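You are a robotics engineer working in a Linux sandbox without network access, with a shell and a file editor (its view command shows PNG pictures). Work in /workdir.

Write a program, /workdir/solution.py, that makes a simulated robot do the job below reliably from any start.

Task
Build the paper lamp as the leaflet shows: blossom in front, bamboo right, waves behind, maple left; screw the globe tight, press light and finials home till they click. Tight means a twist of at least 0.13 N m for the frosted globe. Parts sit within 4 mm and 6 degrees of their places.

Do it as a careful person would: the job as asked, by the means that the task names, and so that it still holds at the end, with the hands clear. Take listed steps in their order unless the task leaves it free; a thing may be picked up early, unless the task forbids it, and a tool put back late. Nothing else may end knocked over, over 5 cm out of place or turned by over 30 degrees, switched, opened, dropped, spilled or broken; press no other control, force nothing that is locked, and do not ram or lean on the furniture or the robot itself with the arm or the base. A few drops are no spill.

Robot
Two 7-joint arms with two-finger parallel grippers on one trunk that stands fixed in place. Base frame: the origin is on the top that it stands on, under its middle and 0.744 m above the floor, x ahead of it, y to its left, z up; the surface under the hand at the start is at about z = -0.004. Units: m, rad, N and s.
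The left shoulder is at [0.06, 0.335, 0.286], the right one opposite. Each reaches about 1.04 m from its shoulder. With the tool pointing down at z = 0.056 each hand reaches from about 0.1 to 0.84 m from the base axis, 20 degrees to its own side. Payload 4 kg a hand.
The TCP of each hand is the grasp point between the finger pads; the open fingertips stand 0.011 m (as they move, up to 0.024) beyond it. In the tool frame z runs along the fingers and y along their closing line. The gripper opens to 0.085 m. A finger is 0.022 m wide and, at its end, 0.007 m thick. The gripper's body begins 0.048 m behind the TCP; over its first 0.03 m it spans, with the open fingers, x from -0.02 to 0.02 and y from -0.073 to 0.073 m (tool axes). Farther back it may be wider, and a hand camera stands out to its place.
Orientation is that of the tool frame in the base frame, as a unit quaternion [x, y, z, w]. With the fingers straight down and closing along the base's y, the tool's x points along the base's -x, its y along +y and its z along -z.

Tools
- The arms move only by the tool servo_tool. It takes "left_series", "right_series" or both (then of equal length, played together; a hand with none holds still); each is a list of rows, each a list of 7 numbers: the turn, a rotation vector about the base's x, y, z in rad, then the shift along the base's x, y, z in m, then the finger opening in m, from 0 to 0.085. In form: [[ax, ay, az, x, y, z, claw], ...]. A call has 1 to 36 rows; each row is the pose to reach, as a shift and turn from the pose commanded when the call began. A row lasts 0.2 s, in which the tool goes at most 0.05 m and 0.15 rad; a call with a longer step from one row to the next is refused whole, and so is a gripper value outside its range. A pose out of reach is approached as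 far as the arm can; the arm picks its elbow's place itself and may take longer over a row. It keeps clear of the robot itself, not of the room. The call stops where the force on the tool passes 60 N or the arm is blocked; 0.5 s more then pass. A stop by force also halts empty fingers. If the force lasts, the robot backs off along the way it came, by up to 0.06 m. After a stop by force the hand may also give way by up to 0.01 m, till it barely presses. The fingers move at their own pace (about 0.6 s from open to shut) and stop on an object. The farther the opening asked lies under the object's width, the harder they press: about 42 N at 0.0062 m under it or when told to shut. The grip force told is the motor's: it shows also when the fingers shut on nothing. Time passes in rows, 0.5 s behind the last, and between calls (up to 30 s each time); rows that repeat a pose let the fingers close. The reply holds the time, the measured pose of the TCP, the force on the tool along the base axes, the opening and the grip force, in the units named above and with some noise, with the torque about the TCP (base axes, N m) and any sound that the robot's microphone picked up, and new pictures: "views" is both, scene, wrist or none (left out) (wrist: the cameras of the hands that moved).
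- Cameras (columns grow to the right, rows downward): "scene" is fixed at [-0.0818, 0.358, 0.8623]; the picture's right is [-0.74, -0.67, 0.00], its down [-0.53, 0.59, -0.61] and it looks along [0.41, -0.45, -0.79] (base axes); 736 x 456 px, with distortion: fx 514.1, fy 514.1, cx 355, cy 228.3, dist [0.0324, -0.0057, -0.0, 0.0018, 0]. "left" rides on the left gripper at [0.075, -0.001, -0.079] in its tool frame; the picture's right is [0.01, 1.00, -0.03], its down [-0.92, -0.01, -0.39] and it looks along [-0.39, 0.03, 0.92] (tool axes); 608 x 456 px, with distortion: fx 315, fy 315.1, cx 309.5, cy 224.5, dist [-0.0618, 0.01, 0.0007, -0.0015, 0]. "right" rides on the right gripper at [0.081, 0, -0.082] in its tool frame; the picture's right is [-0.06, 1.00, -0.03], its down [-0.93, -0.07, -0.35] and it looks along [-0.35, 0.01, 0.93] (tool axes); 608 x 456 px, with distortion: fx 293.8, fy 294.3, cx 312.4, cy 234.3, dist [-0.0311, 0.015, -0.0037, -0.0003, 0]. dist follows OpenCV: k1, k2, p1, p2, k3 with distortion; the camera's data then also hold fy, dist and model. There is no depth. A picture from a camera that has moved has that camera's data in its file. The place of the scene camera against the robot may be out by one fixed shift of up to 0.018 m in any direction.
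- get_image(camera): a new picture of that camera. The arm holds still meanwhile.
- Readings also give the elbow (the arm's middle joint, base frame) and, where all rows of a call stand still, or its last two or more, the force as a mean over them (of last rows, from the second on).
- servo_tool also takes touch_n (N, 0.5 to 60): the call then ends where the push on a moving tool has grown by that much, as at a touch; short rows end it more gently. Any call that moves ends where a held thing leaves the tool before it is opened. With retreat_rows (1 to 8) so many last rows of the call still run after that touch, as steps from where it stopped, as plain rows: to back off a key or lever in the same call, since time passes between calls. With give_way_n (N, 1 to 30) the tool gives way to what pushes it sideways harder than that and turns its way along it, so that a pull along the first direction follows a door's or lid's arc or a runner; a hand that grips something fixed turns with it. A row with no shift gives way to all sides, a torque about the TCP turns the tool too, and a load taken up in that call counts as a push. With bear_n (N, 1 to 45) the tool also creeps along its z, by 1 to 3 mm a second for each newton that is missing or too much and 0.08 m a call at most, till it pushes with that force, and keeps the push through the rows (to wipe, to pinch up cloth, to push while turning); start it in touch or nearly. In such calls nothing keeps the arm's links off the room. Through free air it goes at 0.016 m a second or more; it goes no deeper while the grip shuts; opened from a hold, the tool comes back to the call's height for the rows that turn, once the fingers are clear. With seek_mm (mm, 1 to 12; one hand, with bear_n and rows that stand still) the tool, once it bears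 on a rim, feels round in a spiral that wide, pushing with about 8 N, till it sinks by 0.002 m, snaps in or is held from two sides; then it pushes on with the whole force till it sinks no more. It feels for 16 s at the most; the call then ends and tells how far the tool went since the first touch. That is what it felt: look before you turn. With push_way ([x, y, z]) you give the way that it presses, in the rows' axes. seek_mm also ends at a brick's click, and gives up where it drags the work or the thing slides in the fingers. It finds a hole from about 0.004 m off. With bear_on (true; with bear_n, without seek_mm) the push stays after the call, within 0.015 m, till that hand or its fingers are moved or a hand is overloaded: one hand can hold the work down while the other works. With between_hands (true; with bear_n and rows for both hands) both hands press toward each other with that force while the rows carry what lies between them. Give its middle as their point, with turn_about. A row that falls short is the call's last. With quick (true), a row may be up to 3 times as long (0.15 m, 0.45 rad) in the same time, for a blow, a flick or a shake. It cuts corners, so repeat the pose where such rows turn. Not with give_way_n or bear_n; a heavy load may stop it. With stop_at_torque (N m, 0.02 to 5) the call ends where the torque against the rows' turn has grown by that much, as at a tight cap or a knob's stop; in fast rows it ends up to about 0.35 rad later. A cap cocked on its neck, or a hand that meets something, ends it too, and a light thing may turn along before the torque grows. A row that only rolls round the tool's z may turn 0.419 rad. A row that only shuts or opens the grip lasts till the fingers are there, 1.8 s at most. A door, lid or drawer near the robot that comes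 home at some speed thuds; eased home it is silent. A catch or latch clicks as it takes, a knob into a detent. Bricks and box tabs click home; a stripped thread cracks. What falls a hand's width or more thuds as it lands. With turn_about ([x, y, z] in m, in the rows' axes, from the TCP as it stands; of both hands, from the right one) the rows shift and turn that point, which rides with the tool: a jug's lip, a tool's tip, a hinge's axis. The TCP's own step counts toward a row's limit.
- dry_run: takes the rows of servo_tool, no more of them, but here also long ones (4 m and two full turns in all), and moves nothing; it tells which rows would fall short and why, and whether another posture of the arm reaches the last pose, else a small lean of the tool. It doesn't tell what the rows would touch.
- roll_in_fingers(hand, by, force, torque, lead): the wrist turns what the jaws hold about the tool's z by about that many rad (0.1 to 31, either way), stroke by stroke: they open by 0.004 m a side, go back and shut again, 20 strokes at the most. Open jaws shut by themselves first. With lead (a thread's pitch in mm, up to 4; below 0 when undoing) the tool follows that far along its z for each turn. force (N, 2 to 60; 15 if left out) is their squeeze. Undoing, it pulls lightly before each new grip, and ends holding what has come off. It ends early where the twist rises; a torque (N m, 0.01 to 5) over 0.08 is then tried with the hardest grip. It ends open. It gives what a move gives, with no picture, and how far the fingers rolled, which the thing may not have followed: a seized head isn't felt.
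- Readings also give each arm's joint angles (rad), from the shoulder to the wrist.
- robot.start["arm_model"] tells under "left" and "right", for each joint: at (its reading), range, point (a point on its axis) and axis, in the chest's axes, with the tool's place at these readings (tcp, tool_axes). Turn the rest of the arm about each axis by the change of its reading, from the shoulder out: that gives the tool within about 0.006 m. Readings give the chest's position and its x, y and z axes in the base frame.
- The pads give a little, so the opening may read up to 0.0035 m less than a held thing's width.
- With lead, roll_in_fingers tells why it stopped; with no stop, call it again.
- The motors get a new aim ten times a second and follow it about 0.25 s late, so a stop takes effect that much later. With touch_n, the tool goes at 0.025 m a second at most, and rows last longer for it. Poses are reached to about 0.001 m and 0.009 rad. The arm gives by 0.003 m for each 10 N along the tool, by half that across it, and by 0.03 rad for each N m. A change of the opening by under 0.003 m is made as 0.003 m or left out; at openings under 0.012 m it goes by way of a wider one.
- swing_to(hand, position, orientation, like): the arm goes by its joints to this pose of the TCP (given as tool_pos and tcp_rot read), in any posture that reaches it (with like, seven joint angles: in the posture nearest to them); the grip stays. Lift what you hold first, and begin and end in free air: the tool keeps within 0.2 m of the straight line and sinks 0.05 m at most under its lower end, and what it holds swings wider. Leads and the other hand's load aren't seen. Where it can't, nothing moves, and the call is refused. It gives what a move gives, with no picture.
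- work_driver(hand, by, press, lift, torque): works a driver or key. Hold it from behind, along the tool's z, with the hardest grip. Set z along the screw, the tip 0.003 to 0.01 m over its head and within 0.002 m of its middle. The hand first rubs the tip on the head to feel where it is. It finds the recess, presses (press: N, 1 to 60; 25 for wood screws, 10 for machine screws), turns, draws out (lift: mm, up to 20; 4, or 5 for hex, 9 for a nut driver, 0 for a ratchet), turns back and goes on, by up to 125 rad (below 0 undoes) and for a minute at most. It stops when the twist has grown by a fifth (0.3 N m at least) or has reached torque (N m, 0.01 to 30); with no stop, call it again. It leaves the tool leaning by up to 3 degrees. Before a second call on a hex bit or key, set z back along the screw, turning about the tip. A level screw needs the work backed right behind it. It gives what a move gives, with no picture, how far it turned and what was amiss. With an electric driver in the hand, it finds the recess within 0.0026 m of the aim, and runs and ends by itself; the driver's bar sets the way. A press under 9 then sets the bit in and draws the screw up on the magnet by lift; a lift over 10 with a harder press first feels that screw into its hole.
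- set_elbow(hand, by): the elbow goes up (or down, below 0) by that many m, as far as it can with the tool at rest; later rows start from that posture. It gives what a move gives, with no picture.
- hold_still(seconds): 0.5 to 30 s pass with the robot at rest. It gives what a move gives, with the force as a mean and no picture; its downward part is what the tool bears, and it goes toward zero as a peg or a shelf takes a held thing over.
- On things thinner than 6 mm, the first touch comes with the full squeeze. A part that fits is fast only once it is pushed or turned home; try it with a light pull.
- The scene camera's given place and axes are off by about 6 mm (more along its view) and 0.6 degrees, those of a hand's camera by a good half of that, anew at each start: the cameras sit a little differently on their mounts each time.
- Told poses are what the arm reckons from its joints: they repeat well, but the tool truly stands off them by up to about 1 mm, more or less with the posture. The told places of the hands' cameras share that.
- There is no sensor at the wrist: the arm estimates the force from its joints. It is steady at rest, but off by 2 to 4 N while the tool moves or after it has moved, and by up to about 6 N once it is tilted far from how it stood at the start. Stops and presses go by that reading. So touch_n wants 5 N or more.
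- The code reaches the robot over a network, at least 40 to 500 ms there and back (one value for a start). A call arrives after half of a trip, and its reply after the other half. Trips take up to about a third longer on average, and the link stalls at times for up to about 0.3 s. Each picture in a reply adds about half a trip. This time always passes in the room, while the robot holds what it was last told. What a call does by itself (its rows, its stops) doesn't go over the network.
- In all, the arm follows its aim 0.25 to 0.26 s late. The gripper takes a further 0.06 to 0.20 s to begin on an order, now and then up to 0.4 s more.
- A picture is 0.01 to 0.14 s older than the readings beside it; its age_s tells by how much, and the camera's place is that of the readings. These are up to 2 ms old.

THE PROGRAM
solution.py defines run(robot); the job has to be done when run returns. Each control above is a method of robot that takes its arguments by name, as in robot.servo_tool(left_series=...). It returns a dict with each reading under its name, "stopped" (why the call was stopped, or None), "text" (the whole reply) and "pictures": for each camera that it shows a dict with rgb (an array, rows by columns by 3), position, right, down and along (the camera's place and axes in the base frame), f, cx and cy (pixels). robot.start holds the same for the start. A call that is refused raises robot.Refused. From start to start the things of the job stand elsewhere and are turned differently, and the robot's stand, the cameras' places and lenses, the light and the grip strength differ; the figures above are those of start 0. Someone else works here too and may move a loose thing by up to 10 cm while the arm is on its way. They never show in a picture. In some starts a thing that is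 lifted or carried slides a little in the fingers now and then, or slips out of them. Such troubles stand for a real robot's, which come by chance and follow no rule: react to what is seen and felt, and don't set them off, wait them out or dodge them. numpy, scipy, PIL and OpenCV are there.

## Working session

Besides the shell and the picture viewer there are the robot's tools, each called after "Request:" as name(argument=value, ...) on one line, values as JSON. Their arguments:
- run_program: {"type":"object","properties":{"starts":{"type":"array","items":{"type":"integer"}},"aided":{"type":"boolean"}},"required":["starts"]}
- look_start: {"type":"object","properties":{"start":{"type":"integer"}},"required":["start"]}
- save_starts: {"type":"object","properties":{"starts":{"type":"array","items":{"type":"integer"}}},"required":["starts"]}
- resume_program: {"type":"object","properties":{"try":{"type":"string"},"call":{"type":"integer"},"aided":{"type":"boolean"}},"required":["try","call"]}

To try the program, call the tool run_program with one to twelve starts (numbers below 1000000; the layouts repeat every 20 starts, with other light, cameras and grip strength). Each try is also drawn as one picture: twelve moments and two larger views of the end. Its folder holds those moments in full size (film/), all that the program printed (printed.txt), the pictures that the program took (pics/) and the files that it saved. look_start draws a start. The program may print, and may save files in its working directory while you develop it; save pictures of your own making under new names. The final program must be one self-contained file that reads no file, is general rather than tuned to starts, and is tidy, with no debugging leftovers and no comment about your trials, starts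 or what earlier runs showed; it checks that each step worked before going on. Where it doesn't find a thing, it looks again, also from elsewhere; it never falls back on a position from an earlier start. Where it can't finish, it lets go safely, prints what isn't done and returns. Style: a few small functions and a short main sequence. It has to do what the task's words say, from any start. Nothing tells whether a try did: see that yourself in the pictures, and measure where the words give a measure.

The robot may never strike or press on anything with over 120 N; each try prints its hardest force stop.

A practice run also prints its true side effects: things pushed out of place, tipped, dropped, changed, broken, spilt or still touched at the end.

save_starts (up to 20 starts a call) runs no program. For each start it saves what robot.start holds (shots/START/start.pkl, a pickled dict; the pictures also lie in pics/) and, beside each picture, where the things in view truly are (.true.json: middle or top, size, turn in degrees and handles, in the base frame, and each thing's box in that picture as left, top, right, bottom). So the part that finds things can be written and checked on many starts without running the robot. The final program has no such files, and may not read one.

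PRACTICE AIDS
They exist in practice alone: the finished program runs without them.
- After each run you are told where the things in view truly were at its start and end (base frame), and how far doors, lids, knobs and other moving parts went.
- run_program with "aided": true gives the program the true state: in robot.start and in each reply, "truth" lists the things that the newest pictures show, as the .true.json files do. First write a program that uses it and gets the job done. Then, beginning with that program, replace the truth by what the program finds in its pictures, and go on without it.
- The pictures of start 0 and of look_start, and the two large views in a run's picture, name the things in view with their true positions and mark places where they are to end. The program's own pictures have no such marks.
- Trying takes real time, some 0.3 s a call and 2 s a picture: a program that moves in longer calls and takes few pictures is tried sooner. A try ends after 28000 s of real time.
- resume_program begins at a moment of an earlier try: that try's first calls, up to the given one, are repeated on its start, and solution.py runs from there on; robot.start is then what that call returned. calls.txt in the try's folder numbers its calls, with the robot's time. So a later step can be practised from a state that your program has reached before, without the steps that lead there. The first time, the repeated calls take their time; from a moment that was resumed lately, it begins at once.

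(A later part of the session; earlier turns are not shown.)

```bash
cd /workdir; wc -l dev/*.py; ls runs
```

```text
    94 dev/a_arm.py
   268 dev/b_vis.py
   216 dev/c_parts.py
    12 dev/crop.py
   161 dev/d_arm.py
    17 dev/e1.py
    17 dev/e2.py
    28 dev/e3.py
    54 dev/e4.py
    23 dev/e5.py
    29 dev/e6.py
    11 dev/e7.py
   281 dev/e_bench.py
    13 dev/ed.py
   303 dev/f_steps.py
    51 dev/geo.py
    37 dev/geo2.py
    69 dev/h.py
    17 dev/mont.py
    12 dev/moves.py
   191 dev/old_arm_e5.py
   168 dev/old_lib.py
    14 dev/side.py
    14 dev/sv.py
    17 dev/t_conf.py
    20 dev/t_find.py
    31 dev/t_plan.py
     8 dev/t_show.py
    16 dev/t_slide.py
    87 dev/x_dbg.py
    44 dev/xlib.py
  2323 total
002_start0
003_start0
003_start1
003_start2
003_start3
005_start0
006_start0
006_start20
007_start101
007_start102
007_start104
007_start105
007_start106
007_start107
007_start108
007_start109
007_start110
007_start111
007_start113
007_start114
008_start0
009_start0
010_start0
011_start0
012_start0
012_start104
013_start0
014_start0
015_start0
016_start0
017_start0
017_start1
017_start10
017_start104
017_start3
017_start5
017_start6
017_start7
018_start10
018_start104
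018_start11
018_start2
018_start3
018_start4
018_start5
018_start7
018_start8
018_start9
```

```bash
cd /workdir/dev; cat a_arm.py b_vis.py c_parts.py
```

```text
"""Builds the paper lamp as its leaflet shows, with the hand cameras as the only eyes."""
import collections
import copy
import functools
import itertools

import cv2
import numpy as np
from scipy.spatial import ConvexHull
from scipy.spatial.transform import Rotation

X, Y, UP = np.eye(3)
OPEN = 0.085


class Mishap(Exception):
    """A step did not go as planned."""


class Lost(Mishap):
    """A part of some kind has to be looked for near a point."""

    def __init__(self, text, kind, point):
        super().__init__(text)
        self.kind, self.point = kind, point


# ---------------------------------------------------------------- geometry

def vec(*v):
    return np.array(v, float)


def length(v):
    return np.linalg.norm(v, axis=-1)


def unit(v):
    return v / (length(v)[..., None] + 1e-12)


def turn(v):
    return Rotation.from_rotvec(v).as_matrix()


def rotvec(R):
    return cv2.Rodrigues(R)[0].ravel()


def wrap(a, period=2 * np.pi):
    return (a + period / 2) % period - period / 2


def arc(a, b):
    """Rotation vector of the shortest turn from direction a to direction b."""
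    c = np.cross(a, b)
    return unit(c) * np.arctan2(length(c), a @ b)


class Pose:
    def __init__(self, p=(0, 0, 0), R=np.eye(3)):
        self.p, self.R = np.array(p, float), R

    def __matmul__(self, other):
        return Pose(self(other.p), self.R @ other.R)

    def __call__(self, points):
        return np.asarray(points) @ self.R.T + self.p

    def __add__(self, shift):
        return Pose(self.p + shift, self.R)

    @property
    def inv(self):
        return Pose(-self.p @ self.R, self.R.T)

    def nudged(self, twist):
        return self @ Pose(twist[:3], turn(twist[3:6]))


def down(yaw=0.0, lean=(0, 0, 0)):
    """Tool axes with the fingers down, turned by yaw and then leant."""
    return turn(lean) @ turn(UP * yaw) @ np.diag([-1.0, 1.0, -1.0])


def yaw_and_lean(R):
    lean = arc(-UP, R[:, 2])
    y = turn(-lean) @ R[:, 1]
    return np.arctan2(-y[0], y[1]), lean


def fingertip(opening):
    """How far the fingertips stand beyond the TCP."""
    return np.sqrt(0.0572**2 - (opening / 2 - 0.0053)**2) - 0.0326


# ---------------------------------------------------------------- shapes

def block(size, z, x=0.0, y=0.0):
    """Corners of a box that stands at height z, in mm."""
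    return [(x + a * size[0] / 2, y + b * size[1] / 2, z + c * size[2]) for a in (-1, 1) for b in (-1, 1) for c in (0, 1)]


def circle(r, z, x=0.0, y=0.0, n=20):
    a = (np.arange(n) + 0.5) * 2 * np.pi / n
    r = r / np.cos(np.pi / n) ** (1 if n == 4 else 0.5)
    return [(x + r * np.cos(t), y + r * np.sin(t), z) for t in a]


def turned(*profile):
    return [c for r, z in profile for c in circle(r, z)]


class Shape:
    """A part as convex solids and the rims of its holes, with points along all their edges."""

    def __init__(self, scale, solids, rims=(), least=1):
        self.scale, self.planes, self.corners, rows = scale, [], [], []

        def edge(a, b, n1, n2, rim):
            n = max(least, round(length(b - a) / 0.003))
            rows.extend(np.r_[a + (b - a) * f, unit(b - a), n1, n2, rim] for f in (np.arange(n) + 0.5) / n)

        for corners in solids:
            hull = ConvexHull(np.array(corners) * scale / 1000)
            self.corners.append(hull.points)
            self.planes.append(np.unique(hull.equations.round(7), axis=0))
            for i, neighbours in enumerate(hull.neighbors):
                for k, j in enumerate(neighbours):
                    n1, n2 = hull.equations[[i, j], :3]
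                    if i < j and n1 @ n2 < 0.9999:
                        edge(*hull.points[np.delete(hull.simplices[i], k)], n1, n2, 0)
        for rim in rims:
            rim = np.array(rim) * scale / 1000
            for a, b in zip(rim, np.roll(rim, -1, 0)):
                edge(a, b, UP, np.cross(UP, unit(b - a)), 1)
        rows = np.array(rows)
        self.points, self.along, self.n1, self.n2 = np.split(rows[:, :12], 4, axis=1)
        self.rim = rows[:, 12] > 0
        self.size = np.ptp(np.concatenate(self.corners), axis=0)

    def first_hit(self, eye, rays):
        """How far each ray from the eye goes before it meets the shape."""
        first = np.full(len(rays), np.inf)
        for planes in self.planes:
            slope = rays @ planes[:, :3].T
            t = -(planes[:, :3] @ eye + planes[:, 3]) / np.where(np.abs(slope) < 1e-9, 1e-9, slope)
            enter, leave = np.where(slope < -1e-9, t, 0).max(1), np.where(slope >= -1e-9, t, np.inf).min(1)
            first = np.where(enter < leave, np.minimum(first, enter), first)
        return first

    def gap(self, points):
        """About how far the points lie outside the shape."""
        return np.min([(points @ planes[:, :3].T + planes[:, 3]).max(-1) for planes in self.planes], 0)

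    def outline(self, eye):
        """The edge points that show as an outline from the eye, and their outward ways."""
        ray = unit(self.points - eye)
        f1, f2 = (self.n1 * ray).sum(1), (self.n2 * ray).sum(1)
        keep = np.where(self.rim, f1 < 0, f1 * f2 < 0)
        points, ray, rim = self.points[keep], ray[keep], self.rim[keep]
        out = np.cross(ray, self.along[keep])
        slant = length(out)
        out = unit(out) * np.sign((out * (self.n2[keep] + self.n1[keep] * ~rim[:, None])).sum(1))[:, None]
        beside = points + np.where(rim[:, None], UP, out) * 0.0006 - eye
        behind = self.first_hit(eye, unit(beside)) - length(beside)
        keep = (behind > np.where(rim, 0, 0.004)) & (slant > 0.2)
        return points[keep], out[keep]


CORNERS = [(1, -1), (1, 1), (-1, -1), (-1, 1)]


def base_shape(scale):
    holes = [circle(9.5, 30, 50 * a, 50 * b, n=4) for a, b in CORNERS] + [circle(18.55, 30, n=36)]
    shape = Shape(scale, [block((137.8, 137.8, 30), 0)], holes + [circle(68.9, 30, n=4)[::-1]])
    shape.n2[~shape.rim] = shape.n1[~shape.rim]
    return shape


# ---------------------------------------------------------------- seeing

def sample(image, uv):
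    uv = uv.astype(np.float32)
    return cv2.remap(image, uv[..., 0], uv[..., 1], cv2.INTER_LINEAR, borderMode=cv2.BORDER_REPLICATE)


def hue(colour):
    return np.log(colour[..., :2] / colour[..., 1:])


# Ranges of log red/green and log green/blue against the base's wood, and of log brightness against the picture.
STUFFS = {
    "wood": [(-0.15, 0.7), (-0.6, 1.2), (-9, -0.4)],
    "brass": [(-0.2, 0.9), (0.8, 9), (-9, 9)],
    "white": [(-1.6, -0.4), (-1.2, 0.4), (0.7, 9)],
    "pale": [(-1.2, -0.1), (-0.9, 0.9), (-0.3, 9)],
    "red": [(0.35, 9), (-0.7, 9), (-9, 9)],
}
# Stuffs that outshine the tray: in which channel, within how many pixels, and by how much (log).
BRIGHTER = {"white": (2, 75, 1.0), "pale": (1, 15, 0.3)}


class View:
    """A picture of a hand camera, in linear light."""

    def __init__(self, arm, picture):
        self.arm, self.tool, self.width, self.lens = arm, arm.tool, arm.width, picture
        self.load = [Part(arm.load.kind, arm.tool @ arm.load.pose)] if arm.load else []
        self.image = cv2.GaussianBlur((picture["rgb"] / np.float32(255)) ** 2.2, (0, 0), 0.7) + 0.001
        self.level = np.median(self.image[:300:4, ::4, 1])
        self.clear = np.pad(np.ones(np.subtract(self.image.shape[:2], 8), np.float32), 4)
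        tip, gap = fingertip(self.width), self.width / 2
        levels = [(0.0125, gap - 0.001, gap + 0.012, tip + 0.001), (0.0125, gap - 0.001, gap + 0.018, tip - 0.034),
                  (0.021, gap, gap + 0.034, tip - 0.04), (0.021, 0.008, 0.075, -0.06), (0.03, -0.01, 0.075, -0.061),
                  (0.05, -0.01, 0.075, -0.07)]
        for side, pair in itertools.product((-1, 1), zip(levels, levels[1:])):
            corners = [(a * x, side * y, z) for x, *ys, z in pair for y in ys for a in (-1, 1)]
            self.paint(self.clear, self.tool(corners), 0)

    @property
    def camera(self):
        return self.tool @ self.arm.mount

    def from_tool(self):
        """The same picture with the tool's frame as the world."""
        view = copy.copy(self)
        view.tool, view.load = Pose(), []
        return view

    def project(self, points):
        local = self.camera.inv(points)
        x, y = np.moveaxis(local[..., :2] / np.maximum(local[..., 2:], 0.005), -1, 0)
        k1, k2, p1, p2, k3 = self.lens["dist"]
        r = np.minimum(x * x + y * y, 2.5)
        gain = 1 + r * (k1 + r * (k2 + r * k3)) + 2 * (p1 * y + p2 * x)
        return np.stack([self.lens["f"] * (x * gain + p2 * r) + self.lens["cx"] - 0.5,
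                         self.lens["fy"] * (y * gain + p1 * r) + self.lens["cy"] - 0.5], -1)

    def paint(self, image, corners, value):
        cv2.fillConvexPoly(image, cv2.convexHull((self.project(corners) * 8).astype(np.int32)), value, shift=3)

    def across(self, points, out, steps):
        """Pixel size at each point, and the picture places along its outward way."""
        pixel = self.camera.inv(points)[:, 2] / self.lens["f"]
        return pixel, self.project(points[:, None] + (out * pixel[:, None])[:, None] * steps[:, None])

    def edges(self, points, out, reach, stuff=None):
        """How many pixels outward of each point its edge lies, how plain that edge is, and the pixel's size."""
        steps = np.arange(-reach - 3, reach + 3.1, 0.5)
        pixel, uv = self.across(points, out, steps)
        colour = sample(self.image, uv)
        slope = length(colour[:, 6:-4] - colour[:, 4:-6])
        left, peak, right = slope[:, :-2], slope[:, 1:-1], slope[:, 2:]
        plain = length(np.sqrt(colour[:, 9:-3]) - np.sqrt(colour[:, 3:-9]))
        plain = plain / (plain + 0.05) * ((peak >= left) & (peak > right))
        if stuff:
            like = self.likeness(colour, stuff)
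            plain = plain * (0.2 + 0.8 * like[:, 2:-10] * (1 - 0.5 * like[:, 10:-2]))
        best = np.arange(len(points)), np.argmax(plain * np.exp(-0.5 * (steps[6:-6] / reach)**2), 1)
        fine = (left - right)[best] / np.minimum((left - 2 * peak + right)[best], -1e-9)
        return steps[6:-6][best[1]] + 0.25 * np.clip(fine, -1, 1), plain[best], pixel

    def likeness(self, colour, stuff):
        """How much colours look like a stuff, from 0 to 1."""
        red, green, blue = np.moveaxis(np.log(colour), -1, 0)
        tones, like = (red - green - self.arm.wood[0], green - blue - self.arm.wood[1], green - np.log(self.level)), 1
        for tone, (low, high), soft in zip(tones, STUFFS[stuff], (0.3, 0.5, 0.7)):
            like = like * np.clip(np.minimum(tone - low, high - tone) / soft + 0.5, 0, 1)
        return like

    def colours(self, points):
        return sample(self.image, self.project(points)[None])[0]

    def shows(self, points, others=()):
        seen = sample(self.clear, self.project(points)[None])[0] > 0.99
        for other in (*self.load, *others):
            seen &= ~other.hides(self.camera.p, points)
        return seen


def twist_rows(pose, points, out):
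    """How a small shift and turn of a pose move its points along their outward ways."""
    out = out @ pose.R
    return np.hstack([out, np.cross(pose.inv(points), out)])


def robust_step(rows, misses, weights, spread, sofar, reach):
    """Least squares that discounts outliers; spread is how far each unknown may stray in all."""
    rows, step = rows * spread, np.zeros(len(spread))
    for _ in range(6):
        w = weights / (1 + ((misses - rows @ step) / (reach / 3))**2)
        step = np.linalg.solve((rows.T * w) @ rows + np.eye(len(step)), (rows.T * w) @ misses - sofar / (spread + 1e-12))
    return step * spread


def pad_edges(view):
    """Points on the sharp edges of the open finger pads, and the ways across them."""
    tip, gap, rows = fingertip(view.width), view.width / 2, []
    for side, f in itertools.product((-1, 1), np.linspace(0, 1, 8)):
        z = tip - 0.01 - 0.022 * f
        rows += [(0.014 * f - 0.007, side * gap, tip, *X), (-0.011, side * gap, z, *UP),
                 (0.011, side * (gap + 0.00164), z, *UP), (0.011, side * (gap + 0.00665), z, *UP),
                 (0.011, side * (gap + 0.0026 + 0.003 * f), tip - 0.0374, *Y)]
    points, along = np.split(np.array(rows), 2, axis=1)
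    return view.tool(points), unit(np.cross(points - view.arm.mount.p, along)) @ view.tool.R.T


def mount_from_pads(arm, views):
    """Shifts the camera's mount to where the pads' edges show best."""
    for step in (0.0012, 0.0004):
        shifts = np.array(list(itertools.product(range(-8, 9), range(-8, 9), range(-12, 13, 2)))) * step
        shifts, score = shifts @ turn(arc(UP, -unit(arm.mount.p))).T, 0
        for view in views:
            points, out = pad_edges(view)
            points = points - (shifts @ view.tool.R.T)[:, None]
            a, b = (np.log(sample(view.image, view.project(points + out * d)).sum(-1) + 0.003) for d in (-0.0007, 0.0007))
            score = score + np.minimum(np.abs(a - b), 0.8).sum(1)
        arm.mount = arm.mount + shifts[np.argmax(score)]


def calibrate(arm, views, base, scale):
    """Fits the camera's mount, the lamp base's pose and the kit's scale to views of the base and the pads."""
    spread, sofar = np.r_[[0.005] * 3, [0.01] * 3, [0.02] * 3, 0, 0, 0.2, 0.1], np.zeros(13)
    for reach in (8, 8, 6, 4, 3, 2, 1.5, 1.5):
        shape, found = base_shape(scale), []
        for view in views:
            local, out = shape.outline(base.inv(view.camera.p))
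            seen = view.shows(base(local))
            points, out = base(local[seen]), out[seen] @ base.R.T
            growth = (out * (points - base(UP * 0.03 * scale))).sum(1)
            for points, out, own in ((points, out, np.c_[twist_rows(base, points, out), growth]), (*pad_edges(view), 0)):
                miss, plain, pixel = view.edges(points, out, reach if np.ndim(own) else 2)
                rows = np.c_[-twist_rows(view.camera, points, out), own + np.zeros((len(out), 7))] / pixel[:, None]
                found.append((rows, miss, plain))
        rows, miss, plain = map(np.concatenate, zip(*found))
        step = robust_step(rows, miss, plain, spread, sofar, reach)
        sofar += step
        arm.mount, base = arm.mount.nudged(step), base.nudged(step[6:]) + -UP * 0.03 * scale * step[12]
        scale *= 1 + step[12]
    return base, scale, np.mean((np.abs(miss) < 0.7) & (plain > 0.2))


def ground(middle, half, cell, z):
    """A level grid of points."""
    x, y = (m + np.arange(-round(h / cell), round(h / cell) + 1) * cell for m, h in zip(middle, half))
    return np.stack(np.meshgrid(x, y, [z], indexing="ij"), -1)[:, :, 0]


def spot_base(view):
    """Match, rough pose and scale of the lamp base, from its five dark holes."""
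    grid = ground((0.32, 0), (0.3, 0.45), 0.002, 0.026)
    image = np.log(sample(view.image[..., 0].copy(), view.project(grid)) + 0.01)
    image += np.random.default_rng(0).normal(0, 0.1, image.shape).astype(np.float32)
    found = []
    for yaw, scale in itertools.product(np.arange(-0.78, 0.78, 0.08), (0.92, 1, 1.08)):
        x, y, _ = np.moveaxis(np.abs(ground((0, 0), (0.1, 0.1), 0.002, 0) @ turn(UP * yaw)) / scale, -1, 0)
        wood = (np.hypot(x, y) > 0.0185) & (np.maximum(abs(x - 0.05), abs(y - 0.05)) > 0.0095)
        match = cv2.matchTemplate(image, np.float32(wood), cv2.TM_CCOEFF_NORMED, mask=np.float32(np.maximum(x, y) < 0.064))
        _, best, _, (j, i) = cv2.minMaxLoc(match)
        found.append((best, Pose(grid[i + 50, j + 50] - UP * 0.03, turn(UP * yaw)), scale))
    return max(found, key=lambda f: f[0])


# ---------------------------------------------------------------- the parts

CELL, TRAY = 0.002, 0.006
LYING = turn(Y * np.pi / 2)


# Where each part is gripped (mm): its width there, the height on it, and how far the fingertips may reach past.
GRIPS = {"light": (35.2, 37, [10]), "globe": (33.3, 26, [10]), "post": (17.8, 130, [14, 1]), "slat": (4.5, 27, [7]),
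         "panel": (4.5, 93, [10]), "frame": (13.8, 39, [10]), "finial": (19.8, 10, [7, 4.5, 1.5])}


class Kind:
    """A sort of part; period is the turn that leaves it as it was (0: any), cuts are its telling heights."""

    def __init__(self, name, count, shape, stuff, period, cuts=(0.3, 0.5, 0.7)):
        self.name, self.count, self.shape, self.stuff, self.period, self.cuts = name, count, shape, stuff, period, cuts
        self.middle = UP * shape.size[2] / 2
        width, height, depths = GRIPS.get(name, (0, 0, []))
        self.width, self.grip, self.depths = width * shape.scale / 1000, UP * height * shape.scale / 1000, vec(*depths) / 1000

    def rests(self):
        """The ways it can rest on a floor, with its middle over the origin."""
        step = min(np.pi / 8, 0.007 / self.shape.size[0])
        poses = [Pose(R=turn(UP * yaw)) for yaw in np.arange(0, self.period + 0.01, step)]
        if not self.period:
            lying = Pose((-self.middle[2], 0, self.shape.size[0] / 2), LYING)
            poses += [Pose(R=turn(UP * yaw)) @ lying for yaw in np.arange(16) * np.pi / 8]
        return poses


class Part:
    def __init__(self, kind, pose, score=1.0):
        self.kind, self.shape, self.pose, self.score, self.just_seen = kind, kind.shape, pose, score, False

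    @property
    def middle(self):
        return self.pose(self.kind.middle)

    @property
    def upright(self):
        return self.pose.R[2, 2] > 0.9

    def hides(self, eye, points):
        rays = unit(points - eye)
        if length(np.cross(rays, self.middle - eye)).min(initial=1) > length(self.shape.size) / 2:
            return np.zeros(len(points), bool)
        return self.shape.first_hit(self.pose.inv(eye), rays @ self.pose.R) < length(points - eye) - 0.001


def kit_kinds(scale):
    def board(height):
        return Shape(scale, [block((88.6, 4.4, height), 0)], least=4)

    plate = [block(size, 0, *np.multiply(at, side)) for side in (-1, 1)
             for size, at in (((128, 24, 8), (0, 52)), ((24, 128, 8), (52, 0)))]
    handle = [block((110, 14, 14), 32), block((10, 12, 24), 8, -45), block((10, 12, 24), 8, 45)]
    frame = Shape(scale, plate + handle, [circle(3.8, 8, 50 * a, 50 * b, n=12) for a, b in CORNERS])
    light = Shape(scale, [turned((17.2, 0), (18, 1.5), (18, 46)), turned((5, 46), (4.5, 57))])
    globe = Shape(scale, [turned((15, 0), (15, 14)), turned((15, 13.5), (16.8, 18), (16.8, 34), (11, 44), (2, 52))])
    post = Shape(scale, [block((18, 18, 152), 0), turned((3, 152), (3, 170.5), (2.2, 172))])
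    kinds = [Kind("pin", 0, Shape(scale, [turned((3, 0), (3, 18.5), (2.2, 20))]), "brass", 0),
             Kind("base", 0, base_shape(scale), None, np.pi / 2),
             Kind("post", 4, post, "wood", np.pi / 2, (0.3, 0.6, 0.85)),
             Kind("panel", 4, board(101), "pale", np.pi, (0.99,)),
             Kind("frame", 1, frame, "wood", np.pi, (0.1, 0.85)),
             Kind("globe", 1, globe, "white", 0),
             Kind("light", 1, light, "white", 0, (0.5, 0.75, 0.8)),
             Kind("slat", 4, board(32), "red", np.pi, (0.6, 0.9)),
             Kind("finial", 4, Shape(scale, [turned((10, 0), (10, 14.5), (1, 23.5))]), "brass", 0)]
    return {kind.name: kind for kind in kinds}


def fit(part, views, spread, others=(), reaches=(6, 4, 2, 1.5), lowest=-1, riders=()):
    """The part moved to where its outline, and those of its riders, lie on edges; spread limits each shift and turn."""
    pivot, sofar = Pose(part.middle), np.zeros(7)
    for reach in reaches:
        shift, found, count = pivot @ Pose(-part.middle), [], 5
        for view, piece in itertools.product(views, (part, *riders)):
            pose = shift @ piece.pose
            points, out = piece.shape.outline(pose.inv(view.camera.p))
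            points, out = pose(points[points[:, 2] > lowest]), out[points[:, 2] > lowest] @ pose.R.T
            if not len(points):
                continue
            seen = view.shows(points, [other for other in others if other is not piece])
            count += 0.7 * seen.sum() + 0.3 * view.shows(points).sum()
            if seen.any():
                miss, plain, pixel = view.edges(points[seen], out[seen], reach, piece.kind.stuff)
                found.append((twist_rows(pivot, points[seen], out[seen]) / pixel[:, None], miss - sofar[6], plain))
        if not found:
            return Part(part.kind, part.pose, 0)
        rows, miss, plain = map(np.concatenate, zip(*found))
        rows = np.c_[rows, np.ones(len(rows))]
        step = robust_step(rows, miss, plain, np.r_[spread, 0.1], sofar, reach)
        pivot, sofar = pivot.nudged(step), sofar + step
    return Part(part.kind, pivot @ Pose(-part.middle) @ part.pose, np.sum(plain / (1 + (miss - rows @ step)**4)) / count)


def slide(load, views):
    """How far a load has slid along the pads, by the edges that such a slide moves."""
    way = unit(-views[0].tool.R[2] * (1, 0, 1))
    steps = ground((0, 0.006), (0.004, 0.008), 0.0005, 0).reshape(-1, 3)[:, :2]
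    shifts, score = steps @ [np.cross(Y, way), way], 0
    for view in map(View.from_tool, views):
        points, out = load.shape.outline(load.pose.inv(view.camera.p))
        points, out = load.pose(points), out @ load.pose.R.T
        telling = np.flatnonzero((np.abs(out[:, 1]) < 0.7) & view.shows(points))
        for i in telling[::1 + len(telling) // 40]:
            miss, plain, _ = view.edges(points[i] + shifts, out[i], 1.5)
            score = score + plain / (1 + miss**2)
    return shifts[np.argmax(score / (1 + length(steps / (0.006, 0.025))**2))]


def stuff_map(view, kind, others):
    """Where a picture shows the kind's stuff (as a log likelihood), and where it can tell."""
    like, clear = view.likeness(view.image, kind.stuff), view.clear.copy()
    if kind.stuff in BRIGHTER:
        channel, span, rise = BRIGHTER[kind.stuff]
        like *= np.minimum(cv2.morphologyEx(np.log(view.image[..., channel]), cv2.MORPH_TOPHAT, np.ones((span, span))) / rise, 1)
    for other in others:
        for corners in other.shape.corners:
            view.paint(clear, other.pose(corners), 0)
    return np.dstack([clear * np.log(0.1 + 0.9 * like), clear])


def match_maps(kind, views, grid, others):
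    """For each way of resting and each place on the floor, how well the kind's cross-sections match all views."""
    seen = [(view, stuff_map(view, kind, others)) for view in views]
    near = ground((0, 0), [length(kind.shape.size[:2 if kind.period else 3]) / 2 + 0.012] * 2, CELL, 0)
    layers, maps = {}, []
    for rest in kind.rests():
        maps.append(0)
        for z in np.round(2 * rest(kind.middle)[2] * vec(*kind.cuts), 4):
            if z not in layers:
                total = sum(sample(image, view.project(grid + UP * z)) for view, image in seen)
                layers[z] = np.exp((total[..., 0] - 0.7) / (total[..., 1] + 0.3))
            gap = kind.shape.gap(rest.inv(near + UP * z))
            inside, around = gap < 0.0005, (gap > 0.002) & (gap < 0.008)
            maps[-1] += cv2.filter2D(layers[z], -1, inside / inside.sum() - around / around.sum()) / len(kind.cuts)
    return np.array(maps)


def ink(panel, views, others):
    """How the hue of a panel's print differs from its paper, on average."""
    size, total, count = panel.shape.size, np.zeros(2), 20
    points = panel.pose(ground((0, 0.55 * size[2]), size[[0, 2]] * 0.35, 0.003, 0).reshape(-1, 3)[:, [0, 2, 1]])
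    for view in views:
        colours = view.colours(points)[view.shows(points, others)]
        if len(colours) > 50 and abs(unit(view.camera.p - panel.middle) @ panel.pose.R[:, 1]) > 0.15:
            tint = hue(colours) - np.median(hue(colours[np.argsort(-colours.sum(1))[:len(colours) // 5]]), 0)
            total, count = total + tint[length(tint) > 0.25].sum(0), count + len(tint)
    return total / count


def marked(part, views, others):
    """How well the marks show that tell a part from its look-alikes: a print, or brass on top or round about."""
    if part.kind.name == "panel":
        return min(1, 0.5 + 8 * length(ink(part, views, others)))
    points = part.pose(np.outer(np.linspace(0.88, 0.97, 4), part.shape.size * UP))
    if part.kind.name == "finial":
        points = part.middle + circle(0.017, 0)
    colours = np.concatenate([view.colours(points)[view.shows(points, others)] for view in views])
    brass = views[0].likeness(colours, "brass").sum() / (len(colours) + 1)
    weights = {"post": 0.5 + 0.7 * brass, "light": 0.7 + 0.5 * brass, "globe": 1 - brass, "finial": (1 - brass)**2}
    return weights.get(part.kind.name, 1)


def settle(part, views, others):
    """Fits a part that rests on the top, perhaps with its foot in a holder."""
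    name = part.kind.name
    height, tilt = 0.002 if name == "finial" else 0.0004, 0.005 if name in ("panel", "finial") else 0.001
    in_holder = part.upright and name in ("post", "slat", "panel")
    part = fit(part, views, (0.01, 0.01, height, tilt, tilt, 0.3), others, lowest=0.016 if in_holder else -1)
    part.score *= marked(part, views, others)
    return part


def best_of(parts):
    return max(parts, key=lambda part: part.score)


def polish(part, views, others):
    """Tries a part on the tray and off it, and a post also turned."""
    eye = np.mean([view.camera.p for view in views], 0) - part.middle
    poses = [part.pose + eye * step / eye[2] for step in (-TRAY, TRAY)]
    if part.kind.name == "post" and part.upright:
        poses += [part.pose @ Pose(R=turn(UP * yaw)) for yaw in (0.4, 0.8, 1.2)]
    rival = best_of(settle(Part(part.kind, pose), views, others) for pose in poses)
    return rival if rival.score > (1.6 if part.kind.name == "slat" else 1.07) * part.score else part


def find(kind, views, grid, others):
    """The likeliest part of a kind on the grid's floor, apart from the other parts."""
    def nearest_views(point):
        return sorted(views, key=lambda view: length(view.camera.p - point) - view.shows(point[None], others)[0])[:5]

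    maps, rests, found = match_maps(kind, views, grid, others), kind.rests(), []
    for _ in range(6):
        spot = grid[np.unravel_index(maps.argmax(), maps.shape)[1:]]
        away = length(grid - spot)
        match, spots = maps[:, away < 0.015], grid[away < 0.015]
        maps[:, away < (0.015 if kind.period else 0.6 * kind.shape.size[2])] = -1
        ranks = np.argsort(-match.max(1))[:2]
        if not kind.period:
            best = np.argmax(match[1:].max(1))
            ranks = [0, 1 + best, 1 + (best + 8) % 16]
        for r in ranks:
            found.append(settle(Part(kind, rests[r] + spots[match[r].argmax()]), nearest_views(spot + kind.middle), others))
            found[-1].weight = np.clip(match.max() / (0.45 if kind.name == "slat" else 0.25), 0, 1)
            found[-1].score *= found[-1].weight
        if best_of(found).score > 0.45:
            break
    best = best_of(found)
    part = polish(settle(best, nearest_views(best.middle), others), nearest_views(best.middle), others)
    return Part(kind, part.pose, part.score * best.weight)
```

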